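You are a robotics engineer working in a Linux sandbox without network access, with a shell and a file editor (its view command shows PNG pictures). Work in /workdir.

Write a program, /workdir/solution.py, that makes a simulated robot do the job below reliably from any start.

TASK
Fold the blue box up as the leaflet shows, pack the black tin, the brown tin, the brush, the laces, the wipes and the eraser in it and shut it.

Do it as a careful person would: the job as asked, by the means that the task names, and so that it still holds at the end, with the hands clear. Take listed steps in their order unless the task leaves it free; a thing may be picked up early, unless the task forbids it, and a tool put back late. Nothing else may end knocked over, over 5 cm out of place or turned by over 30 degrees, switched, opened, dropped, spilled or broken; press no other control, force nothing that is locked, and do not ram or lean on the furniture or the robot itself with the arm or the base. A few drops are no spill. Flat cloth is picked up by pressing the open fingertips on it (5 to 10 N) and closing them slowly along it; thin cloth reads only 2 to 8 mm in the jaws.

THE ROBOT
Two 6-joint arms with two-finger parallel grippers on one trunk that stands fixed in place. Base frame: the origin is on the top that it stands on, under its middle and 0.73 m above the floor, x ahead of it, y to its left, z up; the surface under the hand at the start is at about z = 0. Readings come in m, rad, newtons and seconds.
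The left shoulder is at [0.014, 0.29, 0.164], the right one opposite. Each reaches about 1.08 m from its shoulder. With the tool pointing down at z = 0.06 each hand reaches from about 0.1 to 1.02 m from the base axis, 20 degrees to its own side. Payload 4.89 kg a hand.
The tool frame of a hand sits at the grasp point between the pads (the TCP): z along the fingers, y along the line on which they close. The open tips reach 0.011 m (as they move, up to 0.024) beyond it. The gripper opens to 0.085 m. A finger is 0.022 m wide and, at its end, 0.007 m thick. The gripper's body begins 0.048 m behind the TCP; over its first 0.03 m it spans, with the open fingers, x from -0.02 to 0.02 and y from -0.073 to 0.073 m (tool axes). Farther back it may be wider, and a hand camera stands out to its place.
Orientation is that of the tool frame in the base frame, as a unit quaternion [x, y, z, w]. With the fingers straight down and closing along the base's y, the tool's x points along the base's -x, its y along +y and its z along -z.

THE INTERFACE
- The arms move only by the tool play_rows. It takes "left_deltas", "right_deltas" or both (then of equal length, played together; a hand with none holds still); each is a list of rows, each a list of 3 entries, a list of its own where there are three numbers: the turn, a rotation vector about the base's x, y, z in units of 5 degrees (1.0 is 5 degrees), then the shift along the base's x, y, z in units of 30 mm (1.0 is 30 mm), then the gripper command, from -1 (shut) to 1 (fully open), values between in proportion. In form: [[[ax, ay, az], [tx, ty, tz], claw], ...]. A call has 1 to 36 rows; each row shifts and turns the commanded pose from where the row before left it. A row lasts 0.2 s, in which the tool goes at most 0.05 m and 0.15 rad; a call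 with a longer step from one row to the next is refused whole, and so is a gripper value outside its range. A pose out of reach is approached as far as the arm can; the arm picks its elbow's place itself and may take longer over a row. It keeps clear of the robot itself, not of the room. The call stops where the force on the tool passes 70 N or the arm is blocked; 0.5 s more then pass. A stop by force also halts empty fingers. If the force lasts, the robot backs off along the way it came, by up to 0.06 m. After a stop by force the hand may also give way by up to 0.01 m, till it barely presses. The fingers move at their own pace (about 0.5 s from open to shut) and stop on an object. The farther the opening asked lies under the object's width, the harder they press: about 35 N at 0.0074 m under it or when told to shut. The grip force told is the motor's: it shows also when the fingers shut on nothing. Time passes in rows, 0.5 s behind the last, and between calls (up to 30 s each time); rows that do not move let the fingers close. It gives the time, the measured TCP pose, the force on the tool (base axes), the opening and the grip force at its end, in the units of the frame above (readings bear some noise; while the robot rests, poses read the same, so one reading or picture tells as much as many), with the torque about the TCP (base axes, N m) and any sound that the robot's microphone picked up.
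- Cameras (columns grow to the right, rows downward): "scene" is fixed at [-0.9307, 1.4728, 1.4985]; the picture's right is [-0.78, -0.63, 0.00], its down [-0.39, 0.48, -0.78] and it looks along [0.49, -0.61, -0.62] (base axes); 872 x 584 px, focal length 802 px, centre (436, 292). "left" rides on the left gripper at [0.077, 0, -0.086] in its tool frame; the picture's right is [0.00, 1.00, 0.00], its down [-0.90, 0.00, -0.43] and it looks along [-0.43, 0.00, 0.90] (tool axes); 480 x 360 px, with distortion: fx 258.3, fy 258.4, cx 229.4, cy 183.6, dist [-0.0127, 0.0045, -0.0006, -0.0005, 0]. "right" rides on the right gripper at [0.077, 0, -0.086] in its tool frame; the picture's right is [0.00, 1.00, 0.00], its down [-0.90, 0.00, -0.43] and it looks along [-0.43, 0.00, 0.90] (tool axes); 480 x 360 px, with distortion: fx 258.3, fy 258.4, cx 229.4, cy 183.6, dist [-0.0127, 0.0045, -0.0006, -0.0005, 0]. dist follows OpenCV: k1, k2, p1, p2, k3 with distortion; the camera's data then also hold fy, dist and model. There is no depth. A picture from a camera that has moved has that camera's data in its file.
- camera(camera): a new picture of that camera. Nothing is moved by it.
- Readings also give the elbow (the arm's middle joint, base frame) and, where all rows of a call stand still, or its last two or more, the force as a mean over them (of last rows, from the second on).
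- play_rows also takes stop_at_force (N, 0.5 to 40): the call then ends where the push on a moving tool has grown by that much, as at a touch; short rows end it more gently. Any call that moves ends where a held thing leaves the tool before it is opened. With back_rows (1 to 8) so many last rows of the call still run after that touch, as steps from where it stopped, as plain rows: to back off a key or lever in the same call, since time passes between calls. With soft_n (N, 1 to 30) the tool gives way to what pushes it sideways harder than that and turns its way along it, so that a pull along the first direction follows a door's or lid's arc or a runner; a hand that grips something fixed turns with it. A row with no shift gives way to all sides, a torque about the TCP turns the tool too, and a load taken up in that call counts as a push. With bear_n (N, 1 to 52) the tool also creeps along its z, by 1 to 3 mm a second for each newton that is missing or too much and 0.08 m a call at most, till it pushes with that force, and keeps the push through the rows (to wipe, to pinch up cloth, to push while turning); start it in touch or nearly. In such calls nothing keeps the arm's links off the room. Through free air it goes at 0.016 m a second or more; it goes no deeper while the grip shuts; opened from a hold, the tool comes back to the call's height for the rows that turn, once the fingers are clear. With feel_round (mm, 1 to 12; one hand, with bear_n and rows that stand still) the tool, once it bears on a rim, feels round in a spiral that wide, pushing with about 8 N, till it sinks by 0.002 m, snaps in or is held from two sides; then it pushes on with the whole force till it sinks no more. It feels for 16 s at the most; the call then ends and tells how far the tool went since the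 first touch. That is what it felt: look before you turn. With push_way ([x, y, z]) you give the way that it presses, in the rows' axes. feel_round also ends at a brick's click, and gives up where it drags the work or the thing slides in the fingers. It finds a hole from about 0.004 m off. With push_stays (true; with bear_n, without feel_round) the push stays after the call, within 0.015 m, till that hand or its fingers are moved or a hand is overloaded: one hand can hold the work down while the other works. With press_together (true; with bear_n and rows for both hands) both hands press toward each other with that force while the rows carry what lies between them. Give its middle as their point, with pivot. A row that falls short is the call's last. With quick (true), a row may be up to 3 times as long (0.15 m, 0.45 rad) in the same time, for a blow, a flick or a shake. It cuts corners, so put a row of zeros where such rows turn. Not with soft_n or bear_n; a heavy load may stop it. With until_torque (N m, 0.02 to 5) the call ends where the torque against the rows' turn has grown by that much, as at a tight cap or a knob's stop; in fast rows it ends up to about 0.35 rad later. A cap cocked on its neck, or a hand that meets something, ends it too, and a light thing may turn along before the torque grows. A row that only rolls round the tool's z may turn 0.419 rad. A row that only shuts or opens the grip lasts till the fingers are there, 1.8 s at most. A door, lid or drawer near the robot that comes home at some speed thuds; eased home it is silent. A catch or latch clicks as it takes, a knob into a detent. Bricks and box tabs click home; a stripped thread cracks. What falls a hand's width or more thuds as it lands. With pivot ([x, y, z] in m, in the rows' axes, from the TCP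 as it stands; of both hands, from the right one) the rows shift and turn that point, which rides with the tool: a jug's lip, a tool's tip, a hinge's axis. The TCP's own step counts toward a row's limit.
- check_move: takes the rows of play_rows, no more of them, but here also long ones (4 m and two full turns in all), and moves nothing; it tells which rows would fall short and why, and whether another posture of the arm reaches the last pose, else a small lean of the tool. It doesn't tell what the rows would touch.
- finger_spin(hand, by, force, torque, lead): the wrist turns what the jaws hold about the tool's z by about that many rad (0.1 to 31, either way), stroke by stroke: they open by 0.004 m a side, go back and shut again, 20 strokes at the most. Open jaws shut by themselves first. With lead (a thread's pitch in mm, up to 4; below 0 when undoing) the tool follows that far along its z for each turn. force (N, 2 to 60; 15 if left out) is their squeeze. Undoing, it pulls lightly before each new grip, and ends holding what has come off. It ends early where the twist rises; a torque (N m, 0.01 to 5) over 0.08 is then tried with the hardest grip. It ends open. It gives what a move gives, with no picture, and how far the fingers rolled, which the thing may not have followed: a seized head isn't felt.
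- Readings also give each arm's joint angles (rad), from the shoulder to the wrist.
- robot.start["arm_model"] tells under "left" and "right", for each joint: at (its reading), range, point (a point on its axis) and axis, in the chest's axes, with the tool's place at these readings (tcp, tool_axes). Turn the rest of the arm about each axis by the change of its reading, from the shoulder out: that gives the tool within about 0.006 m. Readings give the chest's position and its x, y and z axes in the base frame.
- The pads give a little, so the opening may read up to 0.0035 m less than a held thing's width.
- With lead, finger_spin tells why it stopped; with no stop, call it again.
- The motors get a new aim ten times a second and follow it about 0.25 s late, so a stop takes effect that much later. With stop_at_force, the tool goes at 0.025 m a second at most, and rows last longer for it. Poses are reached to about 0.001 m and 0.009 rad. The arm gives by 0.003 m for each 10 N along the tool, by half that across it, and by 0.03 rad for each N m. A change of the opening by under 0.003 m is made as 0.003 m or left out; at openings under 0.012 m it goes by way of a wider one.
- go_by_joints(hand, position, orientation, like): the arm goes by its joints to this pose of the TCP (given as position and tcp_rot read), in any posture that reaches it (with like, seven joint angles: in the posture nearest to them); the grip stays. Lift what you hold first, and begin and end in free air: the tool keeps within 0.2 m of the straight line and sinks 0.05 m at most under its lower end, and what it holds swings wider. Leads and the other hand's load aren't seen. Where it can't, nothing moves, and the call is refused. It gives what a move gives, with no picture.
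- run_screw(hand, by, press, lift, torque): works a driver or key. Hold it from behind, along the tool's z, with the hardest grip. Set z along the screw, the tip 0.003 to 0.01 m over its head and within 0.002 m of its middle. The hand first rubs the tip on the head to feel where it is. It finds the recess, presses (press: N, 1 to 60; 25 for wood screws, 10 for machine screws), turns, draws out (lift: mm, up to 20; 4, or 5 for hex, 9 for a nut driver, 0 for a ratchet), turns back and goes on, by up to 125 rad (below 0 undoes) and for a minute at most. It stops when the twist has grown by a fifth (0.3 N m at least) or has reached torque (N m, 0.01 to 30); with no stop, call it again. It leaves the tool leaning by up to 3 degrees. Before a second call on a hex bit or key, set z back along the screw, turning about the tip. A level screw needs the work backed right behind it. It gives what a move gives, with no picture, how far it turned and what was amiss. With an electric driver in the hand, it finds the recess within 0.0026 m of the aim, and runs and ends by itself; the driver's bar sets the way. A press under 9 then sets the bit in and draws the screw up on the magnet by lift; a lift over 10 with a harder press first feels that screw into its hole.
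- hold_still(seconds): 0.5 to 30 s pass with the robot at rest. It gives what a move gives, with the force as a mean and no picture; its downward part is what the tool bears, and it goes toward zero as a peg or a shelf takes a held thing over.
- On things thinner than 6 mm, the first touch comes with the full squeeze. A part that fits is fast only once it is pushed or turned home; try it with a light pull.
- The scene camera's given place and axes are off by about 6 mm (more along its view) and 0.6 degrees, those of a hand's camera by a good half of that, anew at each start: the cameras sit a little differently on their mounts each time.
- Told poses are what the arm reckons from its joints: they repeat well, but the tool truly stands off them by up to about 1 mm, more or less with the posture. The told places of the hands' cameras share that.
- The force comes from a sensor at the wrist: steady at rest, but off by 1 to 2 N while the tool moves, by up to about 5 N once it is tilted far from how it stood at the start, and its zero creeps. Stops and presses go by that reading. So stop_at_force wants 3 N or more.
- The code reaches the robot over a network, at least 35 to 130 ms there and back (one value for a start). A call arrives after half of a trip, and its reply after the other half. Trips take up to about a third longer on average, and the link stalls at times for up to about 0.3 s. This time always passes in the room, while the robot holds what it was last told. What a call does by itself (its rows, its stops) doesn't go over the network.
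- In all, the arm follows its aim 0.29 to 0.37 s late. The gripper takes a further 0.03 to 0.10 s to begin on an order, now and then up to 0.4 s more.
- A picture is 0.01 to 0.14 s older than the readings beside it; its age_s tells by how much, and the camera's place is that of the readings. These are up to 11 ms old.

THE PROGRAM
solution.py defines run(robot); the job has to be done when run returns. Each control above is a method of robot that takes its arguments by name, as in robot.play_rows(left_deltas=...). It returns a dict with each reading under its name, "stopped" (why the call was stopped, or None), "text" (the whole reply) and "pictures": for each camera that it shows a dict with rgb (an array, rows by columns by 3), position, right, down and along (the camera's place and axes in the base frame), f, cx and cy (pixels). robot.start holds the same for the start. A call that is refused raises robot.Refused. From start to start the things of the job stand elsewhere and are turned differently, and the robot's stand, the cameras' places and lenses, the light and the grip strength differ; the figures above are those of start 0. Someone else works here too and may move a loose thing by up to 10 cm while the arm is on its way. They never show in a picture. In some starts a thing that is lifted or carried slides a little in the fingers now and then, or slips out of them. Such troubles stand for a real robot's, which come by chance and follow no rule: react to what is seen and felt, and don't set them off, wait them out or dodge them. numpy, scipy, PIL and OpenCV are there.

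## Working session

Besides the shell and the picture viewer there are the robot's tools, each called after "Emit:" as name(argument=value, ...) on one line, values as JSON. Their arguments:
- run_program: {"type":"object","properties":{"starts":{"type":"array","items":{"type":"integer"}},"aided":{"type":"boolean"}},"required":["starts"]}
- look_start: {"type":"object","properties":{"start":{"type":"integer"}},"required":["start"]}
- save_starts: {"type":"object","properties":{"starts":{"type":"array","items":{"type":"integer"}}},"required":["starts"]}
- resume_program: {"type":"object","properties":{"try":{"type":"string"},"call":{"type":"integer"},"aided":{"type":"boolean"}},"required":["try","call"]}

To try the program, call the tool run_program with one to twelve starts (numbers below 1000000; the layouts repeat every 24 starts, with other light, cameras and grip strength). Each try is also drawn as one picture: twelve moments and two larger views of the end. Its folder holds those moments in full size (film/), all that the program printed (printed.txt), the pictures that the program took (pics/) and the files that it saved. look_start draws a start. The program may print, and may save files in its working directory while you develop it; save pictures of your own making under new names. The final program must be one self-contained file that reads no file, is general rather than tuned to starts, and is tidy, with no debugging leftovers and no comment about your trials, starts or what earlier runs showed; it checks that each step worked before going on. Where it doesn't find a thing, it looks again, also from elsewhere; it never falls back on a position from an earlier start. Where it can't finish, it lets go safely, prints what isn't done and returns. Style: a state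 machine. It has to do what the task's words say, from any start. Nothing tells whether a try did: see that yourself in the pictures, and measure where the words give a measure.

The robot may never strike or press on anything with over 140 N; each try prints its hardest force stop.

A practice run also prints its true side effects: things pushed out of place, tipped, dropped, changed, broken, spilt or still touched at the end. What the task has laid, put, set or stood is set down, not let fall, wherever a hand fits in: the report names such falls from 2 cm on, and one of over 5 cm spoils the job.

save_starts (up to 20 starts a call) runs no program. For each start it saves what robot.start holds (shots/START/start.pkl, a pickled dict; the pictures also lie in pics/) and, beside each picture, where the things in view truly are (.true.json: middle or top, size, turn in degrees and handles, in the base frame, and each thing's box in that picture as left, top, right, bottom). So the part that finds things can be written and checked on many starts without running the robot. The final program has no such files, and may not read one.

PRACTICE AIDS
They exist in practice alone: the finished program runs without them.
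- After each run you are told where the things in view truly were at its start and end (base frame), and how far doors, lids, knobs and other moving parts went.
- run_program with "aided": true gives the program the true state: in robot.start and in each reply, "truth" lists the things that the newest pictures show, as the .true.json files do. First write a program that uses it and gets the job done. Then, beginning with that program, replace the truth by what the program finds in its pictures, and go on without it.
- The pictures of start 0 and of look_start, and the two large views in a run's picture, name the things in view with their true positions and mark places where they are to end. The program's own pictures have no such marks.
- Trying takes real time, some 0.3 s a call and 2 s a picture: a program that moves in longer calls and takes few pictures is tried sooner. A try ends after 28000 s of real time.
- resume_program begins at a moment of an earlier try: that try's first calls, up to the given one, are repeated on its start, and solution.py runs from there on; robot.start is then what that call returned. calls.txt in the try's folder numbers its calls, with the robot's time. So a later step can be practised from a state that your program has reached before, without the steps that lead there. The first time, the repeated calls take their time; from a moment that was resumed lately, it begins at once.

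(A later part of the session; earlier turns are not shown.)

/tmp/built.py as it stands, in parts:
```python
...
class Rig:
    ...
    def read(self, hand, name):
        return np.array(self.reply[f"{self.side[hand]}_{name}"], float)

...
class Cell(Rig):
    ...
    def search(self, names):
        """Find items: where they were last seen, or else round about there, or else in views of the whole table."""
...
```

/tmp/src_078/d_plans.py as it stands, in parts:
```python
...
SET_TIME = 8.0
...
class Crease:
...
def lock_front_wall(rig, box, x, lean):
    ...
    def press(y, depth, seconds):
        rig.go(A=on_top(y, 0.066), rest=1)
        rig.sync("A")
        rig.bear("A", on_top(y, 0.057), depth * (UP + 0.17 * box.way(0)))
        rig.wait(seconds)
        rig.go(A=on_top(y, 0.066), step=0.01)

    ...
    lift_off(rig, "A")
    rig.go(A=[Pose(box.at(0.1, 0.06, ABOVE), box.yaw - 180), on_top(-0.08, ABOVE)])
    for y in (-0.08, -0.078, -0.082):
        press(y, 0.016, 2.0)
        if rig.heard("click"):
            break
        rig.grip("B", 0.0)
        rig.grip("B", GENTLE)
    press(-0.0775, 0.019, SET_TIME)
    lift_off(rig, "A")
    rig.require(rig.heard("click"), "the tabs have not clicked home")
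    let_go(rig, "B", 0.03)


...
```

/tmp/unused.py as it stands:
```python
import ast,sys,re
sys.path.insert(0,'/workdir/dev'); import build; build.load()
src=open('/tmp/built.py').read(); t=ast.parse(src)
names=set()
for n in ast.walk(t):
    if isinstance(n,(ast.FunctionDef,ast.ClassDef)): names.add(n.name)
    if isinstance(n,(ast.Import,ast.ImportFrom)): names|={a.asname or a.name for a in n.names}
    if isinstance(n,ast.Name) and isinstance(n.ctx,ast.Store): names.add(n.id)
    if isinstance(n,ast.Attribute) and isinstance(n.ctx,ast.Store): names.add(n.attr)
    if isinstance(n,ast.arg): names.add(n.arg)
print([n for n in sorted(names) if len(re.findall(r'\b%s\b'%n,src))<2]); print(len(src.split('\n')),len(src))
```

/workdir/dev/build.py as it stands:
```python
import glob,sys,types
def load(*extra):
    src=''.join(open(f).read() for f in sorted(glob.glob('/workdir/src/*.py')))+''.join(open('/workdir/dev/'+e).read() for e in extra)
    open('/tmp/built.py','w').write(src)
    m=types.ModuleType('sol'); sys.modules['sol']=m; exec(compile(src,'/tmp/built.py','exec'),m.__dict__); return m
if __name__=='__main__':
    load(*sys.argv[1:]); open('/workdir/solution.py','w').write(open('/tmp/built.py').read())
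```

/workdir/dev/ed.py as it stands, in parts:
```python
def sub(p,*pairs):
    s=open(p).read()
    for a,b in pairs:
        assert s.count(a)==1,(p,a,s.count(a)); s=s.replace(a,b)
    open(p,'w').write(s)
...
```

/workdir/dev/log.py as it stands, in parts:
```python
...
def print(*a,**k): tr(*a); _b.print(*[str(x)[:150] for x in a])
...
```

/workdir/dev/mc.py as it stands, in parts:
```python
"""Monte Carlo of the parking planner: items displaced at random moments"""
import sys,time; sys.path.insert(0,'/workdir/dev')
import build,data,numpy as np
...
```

```bash
cd /workdir; cat /tmp/mc1.txt; grep -n -B14 -A6 "passed its limit" runs/078_start32/trace.txt | cut -c1-220 | head -40; for s in 32 28 42; do echo $s; awk '/fold tabs/,/angle front/' runs/078_start$s/trace.txt | grep "press\|outer\|ease\|let_go\|lock" | tail -22 | cut -c1-200; done
```

```text
21 5 bla bru [bro>-0.00,-0.18] STUCK ('wipes', [-0.005, -0.266, -41.916])
layout 21 ok 7
layout 1 ok 8
layout 6 ok 8
layout 15 ok 8
layout 18 ok 8
layout 19 ok 8
layout 2 ok 8
layout 10 ok 8
layout 20 ok 8
294-   377 travel 11 B(198 2 208.4 y97 l10 w0) d(-0.5 0.1 -0.2) F(-0 0 0) w0.0 
295-    look 196,17,8.4 err(-1.2 0.7 0.4) | 8.0 0 LBE:89.1 LFE:88.6 LS:79.9 RBE:89.8 RFE:85.1 RS:80
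296-    angle near front ear 90.0
297-[378 t688] fold inner wall
298-   380 travel 10 B(225 -184 100.0 y98 l3 w0) d(-0.0 -0.5 0.0) F(0 1 0) w0.0 
299-   382 travel 14 A(194 32 100.0 y-82 l10 w60) d(0.1 -0.1 -0.6) F(1 1 -0) w60.5 
300-    glance apart 0.5
301-   385 hold_down 3 A(194 32 15.0 y-82 l10 w60) d(0.1 0.5 0.1) F(0 0 -1) w60.5 
302-   386 hold_down 6 A(194 32 -10.0 y-82 l10 w60) d(0.9 0.1 12.7) F(-3 10 37) w63.9 
303-   387 hold_down 2 A(193 34 -10.0 y-82 l10 w60) d(1.6 -1.6 12.8) F(-2 2 36) w63.6 
304-   388 prise 3 A*(193 34 -10.0 y-82 l10 w60) d(1.5 -1.7 12.8) F(-2 2 37) w63.6 B(225 -184 7.0 y98 l3 w0) d(0.2 -0.1 0.8) F(0 1 -0) w0.0 
305-   389 prise 2 A*(193 34 -10.0 y-82 l10 w60) d(1.5 -1.7 12.8) F(-2 2 36) w63.6 B(225 -184 2.5 y98 l3 w0) d(0.3 0.0 -0.5) F(0 1 0) w0.0 
306-   390 prise 9 A*(193 34 -10.0 y-82 l10 w60) d(1.5 -1.7 12.8) F(-2 2 37) w63.6 B(225 -184 -1.2 y98 l3 w0) d(-0.0 -0.1 0.8) F(-1 -1 6) w0.0 
307-   391 prise 5 A*(193 34 -10.0 y-82 l10 w60) d(1.1 -0.1 14.3) F(-2 6 10) w60.5 B(224 -174 0.2 y98 l3 w0) d(0.0 -3.7 -0.4) F(4 -4 -0) w0.0 box 197 18 2 
308:      ! right joints allow a turn about the tool's z of: [4.189, -1.745] / stops so far: 1, the hardest at 70 N / stopped in row 5 (right hand): the force on the tool passed its limit at 70 N (the readings are from a
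309:fold (inner wall): stopped in row 5 (right hand): the force on the tool passed its limit at 70 N (the readings are from after the stop); the commanded pose is now the measured one
310-[391 t712] recover inner wall
311-   392 let_go_al  A*(194 34 4.3 y-82 l10 w60) d(0.1 -0.4 0.1) F(-0 3 5) w59.8 
312-   393 let_go_al 11 A(193 38 140.0 y-82 l10 w60) d(-0.4 -0.2 -0.8) F(0 1 -1) w59.5 
313-   394 let_go_al 10 B(224 -177 140.0 y99 l4 w0) d(-0.5 0.3 -0.0) F(0 1 -0) w0.0 
314-   396 travel 7 B(280 -290 200.0 y90 l0 w0) d(0.3 0.2 0.0) F(0 1 -0) w0.0 
315-   398 travel 7 A(186 85 208.4 y-82 l10 w0) d(-0.2 -1.1 -0.5) F(1 -1 -0) w0.0 
32
   514 ease 3 A*(187 70 -10.0 y-82 l14 w30) d(1.8 -1.8 14.3) F(-2 1 45) w32.3 B(189 -70 30.0 y8 l0 w26) d(0.8 -0.4 5.0) F(0 -4 16) w28.6 IW:126 WT:20 
   515 ease  A*(187 70 -10.0 y-82 l14 w30) d(1.8 -1.8 14.3) F(-2 1 45) w32.3 B*(189 -70 30.0 y8 l0 w26) d(0.7 -0.0 0.9) F(0 0 6) w26.9 IW:127 WT:15 
   516 ease 4 A*(187 70 -10.0 y-82 l14 w30) d(1.8 -1.8 14.3) F(-2 2 45) w32.3 B(189 -70 28.0 y8 l0 w22) d(0.5 0.8 2.5) F(1 1 8) w24.5 WT:19 
   517 ease 4 A*(187 70 -10.0 y-82 l14 w30) d(1.9 -1.8 14.3) F(-2 1 45) w32.3 B(189 -70 26.0 y8 l0 w18) d(0.6 1.1 3.1) F(-1 1 11) w21.1 WT:26 
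   518 ease 4 A*(187 70 -10.0 y-82 l14 w30) d(2.0 -1.8 14.3) F(-2 2 45) w32.3 B(189 -70 24.0 y8 l0 w14) d(0.4 1.2 3.2) F(1 3 9) w17.3 IW:125 WT:37 
   519 ease 4 A*(187 70 -10.0 y-82 l14 w30) d(2.0 -1.8 14.3) F(-2 1 44) w32.3 B(188 -67 20.5 y8 l0 w7) d(0.9 -1.1 4.7) F(2 -7 17) w11.6 IW:123 WT:51 
   520 ease  A*(187 70 -10.0 y-82 l14 w30) d(2.0 -1.7 14.3) F(-2 1 44) w32.3 B*(188 -67 20.5 y8 l0 w7) d(1.0 -1.7 4.1) F(2 -8 15) w9.9 IW:121 WT:56 
   521 ease  A*(187 70 -10.0 y-82 l14 w30) d(2.0 -1.7 14.3) F(-2 2 44) w32.3 B*(188 -67 20.5 y8 l0 w7) d(1.0 -1.8 3.9) F(2 -8 15) w9.5 WT:58 
   522 ease  A*(187 70 -10.0 y-82 l14 w30) d(2.0 -1.6 14.3) F(-2 2 44) w32.3 B*(188 -67 20.5 y8 l0 w7) d(1.0 -1.8 3.8) F(2 -8 15) w9.5 IW:120 
   523 ease  A*(187 70 -10.0 y-82 l14 w30) d(2.0 -1.6 14.3) F(-2 2 45) w32.3 B*(188 -67 20.5 y8 l0 w7) d(1.0 -1.8 3.7) F(2 -8 15) w9.5 WT:59 
   524 ease  A*(187 70 -10.0 y-82 l14 w30) d(2.0 -1.5 14.3) F(-2 2 45) w32.3 B*(188 -67 20.5 y8 l0 w7) d(1.1 -1.8 3.7) F(2 -8 14) w9.2 
   527 lock_fron 17 A(281 -47 100.0 y-172 l20 w0) d(-0.6 0.7 -0.5) F(1 1 -0) w0.0 RS:88 
   528 press 2 A(281 -47 66.0 y-172 l20 w0) d(-0.4 0.2 -0.4) F(1 1 0) w0.0 
   529 press 15 A(279 -47 41.0 y-172 l20 w0) d(2.5 0.5 16.9) F(-1 11 45) w0.0 IW:99 WT:81 FW:90 click, click
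   530 press  A*(279 -47 41.0 y-172 l20 w0) d(2.6 0.3 16.6) F(-1 10 44) w0.0 RS:89 IW:97 WT:84 LS:89 
   531 press 3 A(281 -47 66.0 y-172 l20 w0) d(-0.5 0.7 -0.9) F(1 1 -0) w0.0 
   532 press 2 A(281 -44 66.0 y-172 l20 w0) d(-0.6 0.7 -0.3) F(1 1 -0) w0.0 
   533 press 16 A(278 -45 38.0 y-172 l20 w0) d(1.9 0.1 15.2) F(-4 13 42) w0.0 B*(189 -68 23.7 y8 l0 w7) d(0.0 -1.2 -0.1) F(2 -4 0) w10.5 IW:95 WT:85 box 199 20 3 
   534 press  A*(278 -45 38.0 y-172 l20 w0) d(2.5 -0.6 14.2) F(-2 10 40) w0.0 IW:90 WT:90 
   535 press 3 A(281 -44 66.0 y-172 l20 w0) d(0.5 -0.2 -0.1) F(1 1 0) w0.0 
   537 let_go 3 B(189 -68 24.0 y8 l0 w30) d(0.3 0.1 -0.1) F(-0 0 0) w29.9 WT:88 
   538 let_go 3 B(188 -68 100.0 y8 l0 w30) d(0.7 -0.1 0.4) F(0 0 -0) w29.9 
28
   440 ease  A*(195 68 -10.0 y-83 l14 w30) d(1.6 -2.1 14.3) F(-2 -0 40) w32.0 B*(190 -45 32.0 y7 l0 w30) d(0.3 1.3 3.4) F(0 -0 10) w31.2 IW:124 
   441 ease 3 A*(195 68 -10.0 y-83 l14 w30) d(2.1 -2.5 15.2) F(0 0 6) w30.0 B(194 -73 30.0 y7 l0 w26) d(0.2 0.4 2.6) F(-3 -2 6) w25.6 IW:126 WT:17 
   442 ease 2 A*(197 66 5.2 y-83 l14 w30) d(0.0 -0.0 0.0) F(0 -0 5) w30.0 B(194 -73 30.0 y7 l0 w26) d(0.2 0.4 2.6) F(-2 -0 6) w25.6 
   443 ease 4 A*(197 66 5.2 y-83 l14 w30) d(0.0 -0.0 0.0) F(0 -0 5) w30.0 B(194 -73 28.0 y7 l0 w22) d(-0.0 1.5 3.6) F(-2 2 8) w24.0 IW:127 WT:19 
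   444 ease 4 A*(197 66 5.2 y-83 l14 w30) d(0.0 -0.0 0.0) F(0 -0 5) w30.0 B(194 -73 26.0 y7 l0 w18) d(0.2 1.6 4.1) F(-2 5 9) w20.0 IW:126 WT:28 
   445 ease 4 A*(197 66 5.2 y-83 l14 w30) d(0.0 -0.0 0.0) F(0 -0 5) w30.0 B(194 -73 24.0 y7 l0 w14) d(0.1 1.5 3.6) F(-1 4 9) w16.0 IW:124 WT:40 
   446 ease 4 A*(197 66 5.2 y-83 l14 w30) d(0.0 -0.0 0.0) F(0 -0 5) w30.0 B(194 -70 20.5 y7 l0 w7) d(0.7 -0.7 4.7) F(0 -5 14) w10.4 IW:123 WT:54 
   447 ease  A*(197 66 5.2 y-83 l14 w30) d(0.0 0.1 0.0) F(0 -0 5) w30.0 B*(194 -70 20.5 y7 l0 w7) d(0.5 -1.2 4.3) F(1 -6 13) w9.2 IW:120 WT:59 
   448 ease  A*(197 66 5.2 y-83 l14 w30) d(0.0 0.2 0.0) F(0 0 5) w30.0 B*(194 -70 20.5 y7 l0 w7) d(0.5 -1.2 4.2) F(1 -6 12) w9.2 
   449 ease  A*(197 66 5.2 y-83 l14 w30) d(0.0 0.2 0.0) F(0 0 5) w30.0 B*(194 -70 20.5 y7 l0 w7) d(0.5 -1.1 4.2) F(1 -6 12) w9.2 WT:60 
   450 ease  A*(197 66 5.2 y-83 l14 w30) d(-0.1 0.3 0.0) F(0 0 5) w30.0 B*(194 -70 20.5 y7 l0 w7) d(0.5 -1.0 4.2) F(0 -5 12) w9.2 IW:120 
   452 lock_fron 17 A(287 -52 100.0 y-173 l20 w0) d(-1.1 -0.2 -1.4) F(0 0 -0) w0.0 B*(194 -70 20.5 y7 l0 w7) d(0.4 -0.2 3.9) F(-0 -2 12) w9.2 RS:88 
   453 press 2 A(287 -52 66.0 y-173 l20 w0) d(-0.8 0.1 -0.9) F(-0 0 -1) w0.0 B*(194 -70 20.5 y7 l0 w7) d(0.4 -0.2 3.9) F(-0 -3 11) w9.2 
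   454 press 15 A(284 -52 41.0 y-173 l20 w0) d(2.0 1.1 16.7) F(-4 11 46) w0.0 B*(194 -70 20.5 y7 l0 w7) d(0.5 -0.8 1.8) F(2 -4 5) w10.0 IW:99 WT:82 box 203 19 3 click, click
   455 press  A*(284 -52 41.0 y-173 l20 w0) d(2.1 0.9 16.4) F(-4 10 44) w0.0 B*(194 -70 20.5 y7 l0 w7) d(0.5 -0.7 1.4) F(2 -4 4) w10.0 RS:89 IW:96 WT:85 LS:89 
   456 press 3 A(287 -52 66.0 y-173 l20 w0) d(-0.4 0.5 0.6) F(-0 0 -0) w0.0 B*(194 -70 20.5 y7 l0 w7) d(-0.1 0.2 1.6) F(1 -1 4) w9.6 
   457 press 2 A(287 -49 66.0 y-173 l20 w0) d(0.1 -0.3 0.4) F(0 0 -0) w0.0 B*(194 -70 20.5 y7 l0 w7) d(-0.1 0.3 1.6) F(1 -0 4) w9.6 
   458 press 17 A(283 -50 38.0 y-173 l20 w0) d(1.9 1.2 14.5) F(-5 11 41) w0.0 B*(194 -70 20.5 y7 l0 w7) d(0.1 -1.2 1.3) F(1 -5 4) w10.4 IW:94 WT:86 box 205 18 3 
   459 press  A*(283 -50 38.0 y-173 l20 w0) d(2.4 0.5 14.1) F(-3 9 40) w0.0 B*(194 -70 20.5 y7 l0 w7) d(0.3 -1.0 1.0) F(2 -4 2) w10.4 IW:90 WT:91 
   460 press 3 A(287 -49 66.0 y-173 l20 w0) d(-0.5 0.5 -0.3) F(0 0 -1) w0.0 box 203 19 2 
   462 let_go 3 B(194 -70 20.9 y7 l0 w30) d(-0.4 -0.2 0.5) F(-0 1 -0) w29.6 WT:89 
   463 let_go 3 B(194 -70 100.0 y7 l0 w30) d(-0.5 -0.2 0.6) F(0 1 -0) w29.6 
42
   347 ease  A*(194 67 -10.0 y-82 l14 w30) d(2.2 -1.7 14.3) F(-2 2 45) w32.3 B*(191 -46 38.0 y8 l0 w30) d(0.5 2.6 3.9) F(-3 2 13) w31.5 IW:115 
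   348 ease  A*(194 67 -10.0 y-82 l14 w30) d(2.2 -1.8 14.3) F(-2 2 45) w32.3 B*(191 -46 38.0 y8 l0 w30) d(0.6 2.2 2.9) F(-2 2 10) w31.3 IW:118 
   349 ease 6 A*(194 67 -10.0 y-82 l14 w30) d(2.2 -1.8 14.3) F(-2 1 44) w32.3 B(191 -46 32.0 y8 l0 w30) d(0.6 2.6 5.1) F(-4 2 17) w32.8 IW:120 WT:18 
   350 ease  A*(194 67 -10.0 y-82 l14 w30) d(2.4 -1.8 14.3) F(-2 -2 44) w31.9 B*(191 -46 32.0 y8 l0 w30) d(0.6 2.4 3.5) F(-3 2 13) w32.3 IW:121 WT:21 
   351 ease  A*(194 67 -10.0 y-82 l14 w30) d(2.5 -1.8 14.3) F(-2 -2 44) w31.9 B*(191 -46 32.0 y8 l0 w30) d(1.0 2.2 2.0) F(-0 2 7) w31.3 IW:123 
   352 ease 3 A*(194 67 -10.0 y-82 l14 w30) d(2.5 -1.8 14.3) F(-2 -2 44) w31.9 B(195 -74 30.0 y8 l0 w26) d(0.6 1.3 1.2) F(-1 1 6) w26.5 IW:126 WT:18 
   353 ease 4 A*(194 67 -10.0 y-82 l14 w30) d(2.5 -1.8 14.3) F(-2 -2 44) w31.9 B(195 -74 28.0 y8 l0 w22) d(0.4 2.3 1.5) F(-2 4 7) w23.5 WT:21 FW:90 
   354 ease 4 A*(194 67 -10.0 y-82 l14 w30) d(2.5 -1.8 14.3) F(-2 -2 44) w31.9 B(195 -74 26.0 y8 l0 w18) d(0.5 2.9 1.8) F(-1 6 6) w20.8 WT:29 
   355 ease 4 A*(194 67 -10.0 y-82 l14 w30) d(2.5 -1.8 14.3) F(-2 -2 44) w31.9 B(195 -74 24.0 y8 l0 w14) d(0.4 2.6 1.8) F(-1 6 8) w16.4 IW:124 WT:40 
   356 ease 4 A*(194 67 -10.0 y-82 l14 w30) d(2.5 -1.8 14.3) F(-2 -2 44) w31.9 B(195 -71 20.5 y8 l0 w7) d(0.8 0.5 2.5) F(-0 -3 12) w10.7 IW:123 WT:53 
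   357 ease  A*(194 67 -10.0 y-82 l14 w30) d(2.5 -1.8 14.3) F(-2 -2 44) w31.9 B*(195 -71 20.5 y8 l0 w7) d(1.0 0.0 2.1) F(1 -4 10) w10.1 IW:120 WT:58 
   360 lock_fron 17 A(288 -51 100.0 y-172 l20 w0) d(0.6 0.1 -0.7) F(1 1 -1) w0.0 WT:59 RS:88 
   361 press 2 A(288 -51 66.0 y-172 l20 w0) d(1.1 0.1 -0.5) F(1 -1 0) w0.0 
   362 press 15 A(285 -52 41.0 y-172 l20 w0) d(2.5 0.4 17.2) F(-2 7 46) w0.0 IW:91 WT:90 RS:89 LS:89 click, click
   363 press  A*(285 -52 41.0 y-172 l20 w0) d(2.6 0.2 16.9) F(-2 6 46) w0.0 IW:89 WT:92 
   364 press 3 A(288 -51 66.0 y-172 l20 w0) d(-0.4 0.4 0.1) F(2 0 -1) w0.0 FW:90 
   365 press 2 A(287 -49 66.0 y-172 l20 w0) d(-0.5 0.5 0.1) F(1 -0 -1) w0.0 
   366 press 17 A(284 -49 38.0 y-172 l20 w0) d(2.2 -1.1 17.9) F(-4 11 51) w0.0 IW:86 WT:95 box 204 18 4 
   367 press  A*(284 -49 38.0 y-172 l20 w0) d(2.5 -1.8 17.8) F(-3 8 50) w0.0 
   368 press 3 A(287 -49 66.0 y-172 l20 w0) d(0.0 -0.9 -0.7) F(1 -0 -1) w0.0 box 204 18 2 
   370 let_go 3 B(195 -70 22.6 y8 l0 w30) d(-0.0 -0.4 0.0) F(-0 0 1) w30.0 WT:93 
   371 let_go 2 B(195 -70 100.0 y8 l0 w30) d(0.2 0.1 -0.2) F(-1 0 1) w30.0 
```

```bash
cd /workdir && cat > /tmp/x11.py <<'EOF'
import glob,re
R=[]
for f in sorted(glob.glob('runs/07[238]_*/trace.txt')):
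    L=open(f).read().split('\n')
    i=[k for k,l in enumerate(L) if 'fold tabs' in l]
    if not i: continue
    i=i[-1]; j=next(k for k in range(i,len(L)) if 'angle front' in L[k]); seg=L[i:j]
    err=[l for l in L[:i] if 'look' in l][-1]; err=re.search(r'err\((.*?)\)',err).group(1)
    wt=None; out=[]; b=None
    for l in seg:
        m=re.search(r'WT:(\d+)',l); wt=int(m.group(1)) if m else wt
        if ' ease' in l: b=re.search(r'B\*?\(.*?\) d\((.*?)\) F\((.*?)\) w(\S+)',l).groups()
        if re.search(r'press  A',l):
            d,F=re.search(r'A\*\(.*?\) d\((.*?)\) F\((.*?)\)',l).groups(); out.append('d(%s) F(%s) WT%d'%(d,F,wt))
    R.append((int(out[-1].split('WT')[1]),f[5:-10].replace('_start','/'),'err(%s)'%err,'B d(%s) F(%s) w%s'%b,*out))
for r in sorted(R): print(*r[1:],sep=' | ')
EOF
python /tmp/x11.py
```

```text
Traceback (most recent call last):
  File "/tmp/x11.py", line 12, in <module>
    if ' ease' in l: b=re.search(r'B\*?\(.*?\) d\((.*?)\) F\((.*?)\) w(\S+)',l).groups()
                       ^^^^^^^^^^^^^^^^^^^^^^^^^^^^^^^^^^^^^^^^^^^^^^^^^^^^^^^^^^^^^^^
AttributeError: 'NoneType' object has no attribute 'groups'
```

```bash
cd /workdir && sed -i "s/if ' ease' in l: b=/if ' ease' in l and ' B' in l.replace('BW','').replace('BE',''): b=/" /tmp/x11.py && python /tmp/x11.py
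```

```text
078/32 | err(-1.6 2.4 0.3) | B d(1.1 -1.8 3.7) F(2 -8 14) w9.2 | d(2.6 0.3 16.6) F(-1 10 44) WT84 | d(2.5 -0.6 14.2) F(-2 10 40) WT90
072/18 | err(-0.1 0.6 -0.8) | B d(-0.1 -1.3 3.1) F(0 -5 13) w9.2 | d(3.4 0.4 16.6) F(-4 9 45) WT85 | d(2.3 0.4 14.0) F(-2 9 39) WT91
072/8 | err(-0.9 0.9 0.0) | B d(0.7 -0.9 3.1) F(-0 -7 15) w9.3 | d(3.2 -1.3 18.5) F(-3 5 48) WT84 | d(2.8 0.3 14.6) F(-4 6 38) WT91
078/25 | err(-0.5 -1.1 0.5) | B d(0.5 -0.7 4.0) F(0 -3 11) w10.0 | d(2.8 0.2 16.3) F(-6 9 44) WT86 | d(2.9 0.5 13.9) F(-1 6 40) WT91
078/28 | err(0.7 1.4 0.1) | B d(0.5 -1.0 4.2) F(0 -5 12) w9.2 | d(2.1 0.9 16.4) F(-4 10 44) WT85 | d(2.4 0.5 14.1) F(-3 9 40) WT91
073/39 | err(1.2 2.2 -0.2) | B d(1.2 -1.7 3.2) F(2 -8 12) w9.6 | d(2.6 0.3 15.7) F(-1 10 46) WT91 | d(2.4 -0.9 14.1) F(-3 9 38) WT92
078/35 | err(1.0 1.7 -0.5) | B d(1.1 -1.9 3.2) F(2 -7 14) w9.1 | d(3.1 -0.5 16.9) F(-2 8 45) WT83 | d(3.4 -0.7 14.1) F(-4 7 41) WT92
072/0 | err(0.7 2.6 -0.3) | B d(1.1 -1.5 3.4) F(-1 -10 14) w9.6 | d(3.2 -0.1 17.7) F(0 7 46) WT90 | d(1.7 0.5 14.2) F(-3 7 40) WT93
072/21 | err(-1.1 2.4 0.3) | B d(1.0 -1.3 4.5) F(2 -9 15) w9.2 | d(2.8 0.2 16.0) F(-6 9 49) WT91 | d(2.3 0.1 14.0) F(-3 8 40) WT93
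073/26 | err(-1.0 1.4 -0.3) | B d(0.8 -1.8 3.5) F(3 -8 12) w10.1 | d(2.5 -1.3 17.8) F(-2 5 46) WT85 | d(2.9 -0.7 13.9) F(-2 8 38) WT93
073/43 | err(-0.9 -0.6 -0.0) | B d(0.2 0.9 3.8) F(0 -0 10) w10.3 | d(3.0 0.1 17.2) F(-5 11 47) WT85 | d(3.0 -0.2 14.3) F(-4 9 41) WT93
073/30 | err(-0.3 -0.4 0.4) | B d(0.7 -0.7 3.0) F(2 -6 11) w10.4 | d(2.9 0.9 15.6) F(-0 7 45) WT93 | d(2.4 -0.7 13.7) F(-1 8 42) WT94
073/41 | err(-2.0 -0.0 0.2) | B d(0.4 -1.3 3.0) F(-0 -4 10) w10.1 | d(2.7 0.4 15.8) F(-2 11 47) WT91 | d(2.3 -0.3 13.9) F(-2 9 38) WT94
078/27 | err(0.4 -0.4 0.0) | B d(0.2 -1.2 3.2) F(-1 -3 12) w10.9 | d(3.0 -0.0 16.4) F(-4 9 43) WT90 | d(2.7 -0.4 14.3) F(-4 6 39) WT94
078/31 | err(-1.9 1.3 -0.1) | B d(0.2 -0.9 2.5) F(1 -6 12) w9.3 | d(2.6 0.1 16.2) F(-8 8 45) WT90 | d(2.7 -0.7 14.1) F(-2 9 40) WT94
078/34 | err(0.4 1.8 -0.5) | B d(0.4 -0.7 3.6) F(-0 -6 12) w10.6 | d(2.7 0.6 16.4) F(-4 9 46) WT90 | d(3.0 -0.2 14.0) F(-2 7 40) WT94
072/1 | err(-0.0 0.7 0.2) | B d(0.3 -0.8 2.5) F(2 -7 11) w10.4 | d(2.5 0.0 17.4) F(-3 6 46) WT91 | d(2.8 0.1 13.9) F(-3 9 40) WT95
072/11 | err(-0.2 1.0 -0.4) | B d(0.3 -0.8 2.4) F(3 -6 9) w10.4 | d(2.2 0.1 15.4) F(-2 8 44) WT92 | d(2.7 -0.6 13.6) F(-4 6 38) WT95
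072/13 | err(1.1 2.9 0.1) | B d(0.7 -2.0 2.4) F(2 -11 12) w10.3 | d(3.3 0.3 16.1) F(-4 8 43) WT91 | d(2.7 -0.5 13.8) F(-3 6 37) WT95
072/14 | err(-1.1 1.0 -0.0) | B d(0.1 -0.8 2.4) F(2 -6 11) w9.9 | d(3.4 1.0 16.1) F(-3 12 44) WT90 | d(2.5 0.7 13.9) F(-1 10 39) WT95
072/16 | err(-0.2 0.7 0.3) | B d(1.1 -1.2 2.3) F(-1 -8 12) w9.2 | d(2.9 -1.4 17.9) F(-5 7 46) WT81 | d(3.3 -1.1 17.7) F(-4 7 49) WT95
072/5 | err(-0.9 2.4 -0.2) | B d(1.5 -1.0 2.0) F(2 -5 11) w10.8 | d(2.9 -0.2 16.1) F(-1 8 44) WT91 | d(2.9 -0.6 14.0) F(-6 6 43) WT95
072/7 | err(0.9 -1.1 -0.1) | B d(0.9 -1.2 2.6) F(0 -5 8) w10.5 | d(2.5 -1.6 17.4) F(-4 8 46) WT90 | d(2.8 -1.2 18.2) F(-3 7 48) WT95
073/12 | err(-1.2 0.7 0.0) | B d(1.3 -0.1 2.7) F(1 -3 10) w10.3 | d(3.0 -0.5 17.2) F(-5 6 46) WT92 | d(2.9 -0.6 13.8) F(-1 9 39) WT95
073/24 | err(-0.3 -1.8 0.2) | B d(0.4 -0.3 3.1) F(1 -3 9) w10.0 | d(3.7 -1.2 18.3) F(1 7 46) WT82 | d(2.9 -0.7 18.3) F(-0 7 49) WT95
073/33 | err(-0.7 -1.6 -0.2) | B d(0.7 -1.2 3.1) F(2 -5 11) w10.0 | d(2.6 -0.5 16.4) F(-4 10 46) WT91 | d(2.8 -0.9 14.2) F(-3 9 40) WT95
073/38 | err(-0.7 0.8 -0.0) | B d(0.4 -0.0 1.6) F(2 -5 10) w10.7 | d(2.1 -0.2 16.8) F(-3 8 45) WT92 | d(3.3 0.6 13.4) F(-4 9 36) WT95
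073/44 | err(-0.4 0.6 -0.2) | B d(0.8 -0.8 2.3) F(2 -6 12) w9.2 | d(2.7 -0.7 17.8) F(-4 6 49) WT82 | d(2.4 -0.9 17.8) F(-2 6 48) WT95
073/46 | err(-0.0 1.4 0.3) | B d(1.1 -1.0 3.2) F(2 -6 12) w9.6 | d(2.6 0.5 16.0) F(-3 9 43) WT90 | d(2.6 -0.4 13.5) F(-3 8 39) WT95
073/47 | err(-0.3 1.6 -0.4) | B d(1.6 -1.4 1.8) F(3 -8 12) w9.2 | d(2.8 -0.8 17.9) F(-4 7 49) WT90 | d(3.0 -1.4 18.5) F(-5 8 50) WT95
078/26 | err(-0.2 1.5 -0.3) | B d(0.7 -1.5 3.0) F(2 -8 12) w9.4 | d(3.3 -0.1 17.1) F(-4 7 48) WT92 | d(2.5 0.6 14.0) F(2 13 36) WT95
078/29 | err(-0.5 1.7 -0.1) | B d(1.0 -1.0 3.4) F(3 -8 12) w9.7 | d(3.5 -0.1 16.2) F(-2 11 43) WT90 | d(2.6 -0.9 14.0) F(-1 9 40) WT95
078/36 | err(0.5 1.3 0.4) | B d(0.5 -1.9 2.8) F(1 -6 11) w10.8 | d(3.2 -0.4 15.9) F(-3 8 45) WT92 | d(3.9 -1.0 13.9) F(-2 7 40) WT95
078/42 | err(0.4 -0.4 -0.1) | B d(1.0 0.0 2.1) F(1 -4 10) w10.1 | d(2.6 0.2 16.9) F(-2 6 46) WT92 | d(2.5 -1.8 17.8) F(-3 8 50) WT95
078/45 | err(0.7 -1.1 0.0) | B d(0.4 -1.2 2.4) F(0 -5 11) w9.9 | d(2.5 -0.1 15.9) F(-4 10 48) WT92 | d(3.6 0.9 14.0) F(-2 10 41) WT95
```

```bash
cd /workdir && cat > /tmp/e4.py <<'EOF'
import sys; sys.path.insert(0,'/workdir/dev')
from ed import sub, between
sub('src/d_plans.py',
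('''    press(-0.0775, 0.019, SET_TIME)
''','''    for y in (-0.0775, -0.0785):
        press(y, 0.019, SET_TIME)
'''))
EOF
python /tmp/e4.py; for f in runs/078_*/trace.txt; do grep "look" $f | grep -v "LID:9" | tail -1 | sed 's/.*| //' | grep -o "[LR]BE:[0-9.]*" | tr '\n' ' '; grep "shut_lid" $f | grep -o "box [-0-9 ]*" | tr '\n' ';'; echo; done; grep -h "shut_lid" runs/078_start32/trace.txt | cut -c1-200
```

```text
LBE:89.2 RBE:90.7 box 218 -91 2 ;
LBE:92.9 RBE:88 box 218 -92 2 ;
LBE:89.3 RBE:88.1 
LBE:90.2 RBE:88.8 box 219 -91 2 ;
LBE:89.9 RBE:89.2 
LBE:91 RBE:89.1 
LBE:88.8 RBE:89.6 box 219 -93 2 ;
LBE:91.5 RBE:88.5 
LBE:88.7 RBE:89.3 box 219 -91 2 ;
LBE:89 RBE:88.4 box 219 -92 2 ;
LBE:90 RBE:89.8 box 218 -91 2 ;
LBE:89.8 RBE:90.3 
   795 shut_lid 12 A(216 233 75.0 y0 l6 w0) d(0.5 0.4 -0.0) F(-0 1 0) w0.0 
   796 shut_lid 16 A(218 -3 202.5 y0 l6 w0) d(0.6 0.9 -0.6) F(0 2 0) w0.0 LID:10 
   797 shut_lid 8 A(218 -78 183.7 y0 l24 w0) d(0.3 1.2 -0.6) F(-0 4 0) w0.0 LID:28 box 219 -93 2 
   798 shut_lid 3 B(259 -175 35.0 y0 l0 w30) d(-0.1 -0.1 0.7) F(0 0 -0) w29.6 IW:95 WT:85 
   799 shut_lid 14 B(219 -217 85.0 y90 l8 w0) d(-0.3 0.4 -0.3) F(0 1 -0) w0.0 
   800 shut_lid 6 B(229 -181 30.0 y90 l44 w0) d(0.2 -0.3 0.3) F(2 0 -2) w0.0 
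   801 shut_lid 8 A(219 -144 107.0 y0 l33 w0) d(1.0 1.2 -0.0) F(0 3 2) w0.0 LID:69 
   802 shut_lid 5 B(219 -217 75.0 y90 l8 w0) d(-0.4 -0.0 0.3) F(0 0 -0) w0.0 
   803 shut_lid 16 A(218 -70 76.3 y0 l33 w75) d(1.0 1.0 1.0) F(0 2 5) w76.8 BW:86 LID:78 FLAP:54 
   804 shut_lid 16 A*(218 -70 76.3 y0 l33 w75) d(1.1 1.8 3.2) F(-1 4 10) w77.2 B(219 -165 60.0 y90 l8 w0) d(0.2 -0.3 -0.8) F(0 -2 -0) w0.0 LID:76 FLAP:98 
   805 shut_lid 9 A(218 -70 62.3 y0 l33 w75) d(1.3 0.8 3.1) F(-0 2 11) w77.2 B(219 -170 60.0 y90 l8 w0) d(0.4 0.2 -0.4) F(1 0 -0) w0.0 BW:87 LID:88 FLAP:91 
   806 shut_lid 8 A*(218 -70 62.3 y0 l33 w75) d(1.3 0.8 3.0) F(-0 2 11) w77.2 B(219 -202 110.0 y90 l8 w0) d(-0.7 0.3 -0.3) F(0 1 -1) w0.0 
   807 shut_lid 3 A*(218 -70 62.3 y0 l33 w75) d(1.3 0.8 2.9) F(-0 1 11) w77.2 B(219 -136 85.0 y90 l8 w0) d(-0.5 -0.3 -0.3) F(0 1 -0) w0.0 
   808 shut_lid 10 A*(218 -70 62.3 y0 l33 w75) d(1.2 0.9 1.2) F(1 2 7) w76.8 B(219 -136 56.0 y90 l8 w0) d(0.3 -0.0 0.5) F(0 1 1) w0.0 IW:96 WT:83 LID:93 FLAP:87 
   809 shut_lid  A*(218 -70 62.3 y0 l33 w75) d(1.1 1.0 1.2) F(0 2 8) w76.8 
   810 shut_lid 2 A(218 -26 129.4 y0 l33 w75) d(1.0 0.9 -1.1) F(-0 2 0) w74.5 B(219 -136 130.0 y90 l8 w0) d(-0.3 0.3 -0.1) F(0 1 -1) w0.0 
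```

View /workdir/runs/078_start32/film.png

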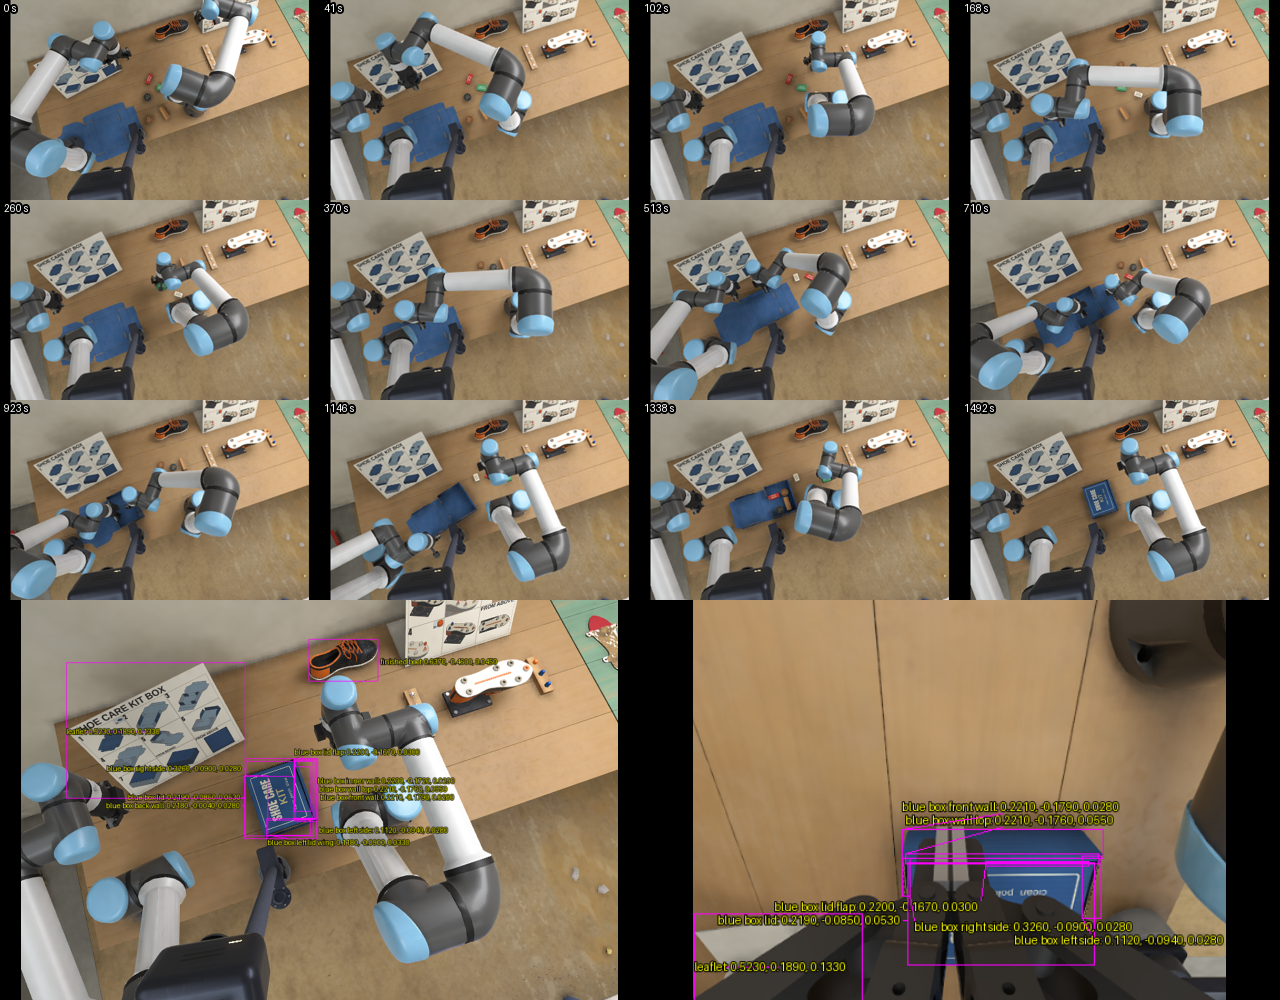

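```bash
cd /workdir && python dev/build.py && python /tmp/unused.py; python -m pyflakes solution.py 2>/dev/null; awk 'length>120' solution.py; grep -n "open(\|pickle\|truth\|print(" solution.py; wc solution.py; md5sum solution.py; cp solution.py /tmp/solution_079.py; rm -rf /tmp/src_079; cp -r src /tmp/src_079
```

```text
['check', 'decide', 'find', 'give_up', 'park', 'recover']
2338 107509
2207:                print(f"{state.name.lower()} ({self.subject or 'start'}): {trouble}")
2327:        print("The box is folded, packed and shut.")
2331:        print("Not done:", ", ".join(self.left) or "taking the hands clear")
  2337  12887 107509 solution.py
a503abb50548eb075c8b73ab99dbebf8  solution.py
```

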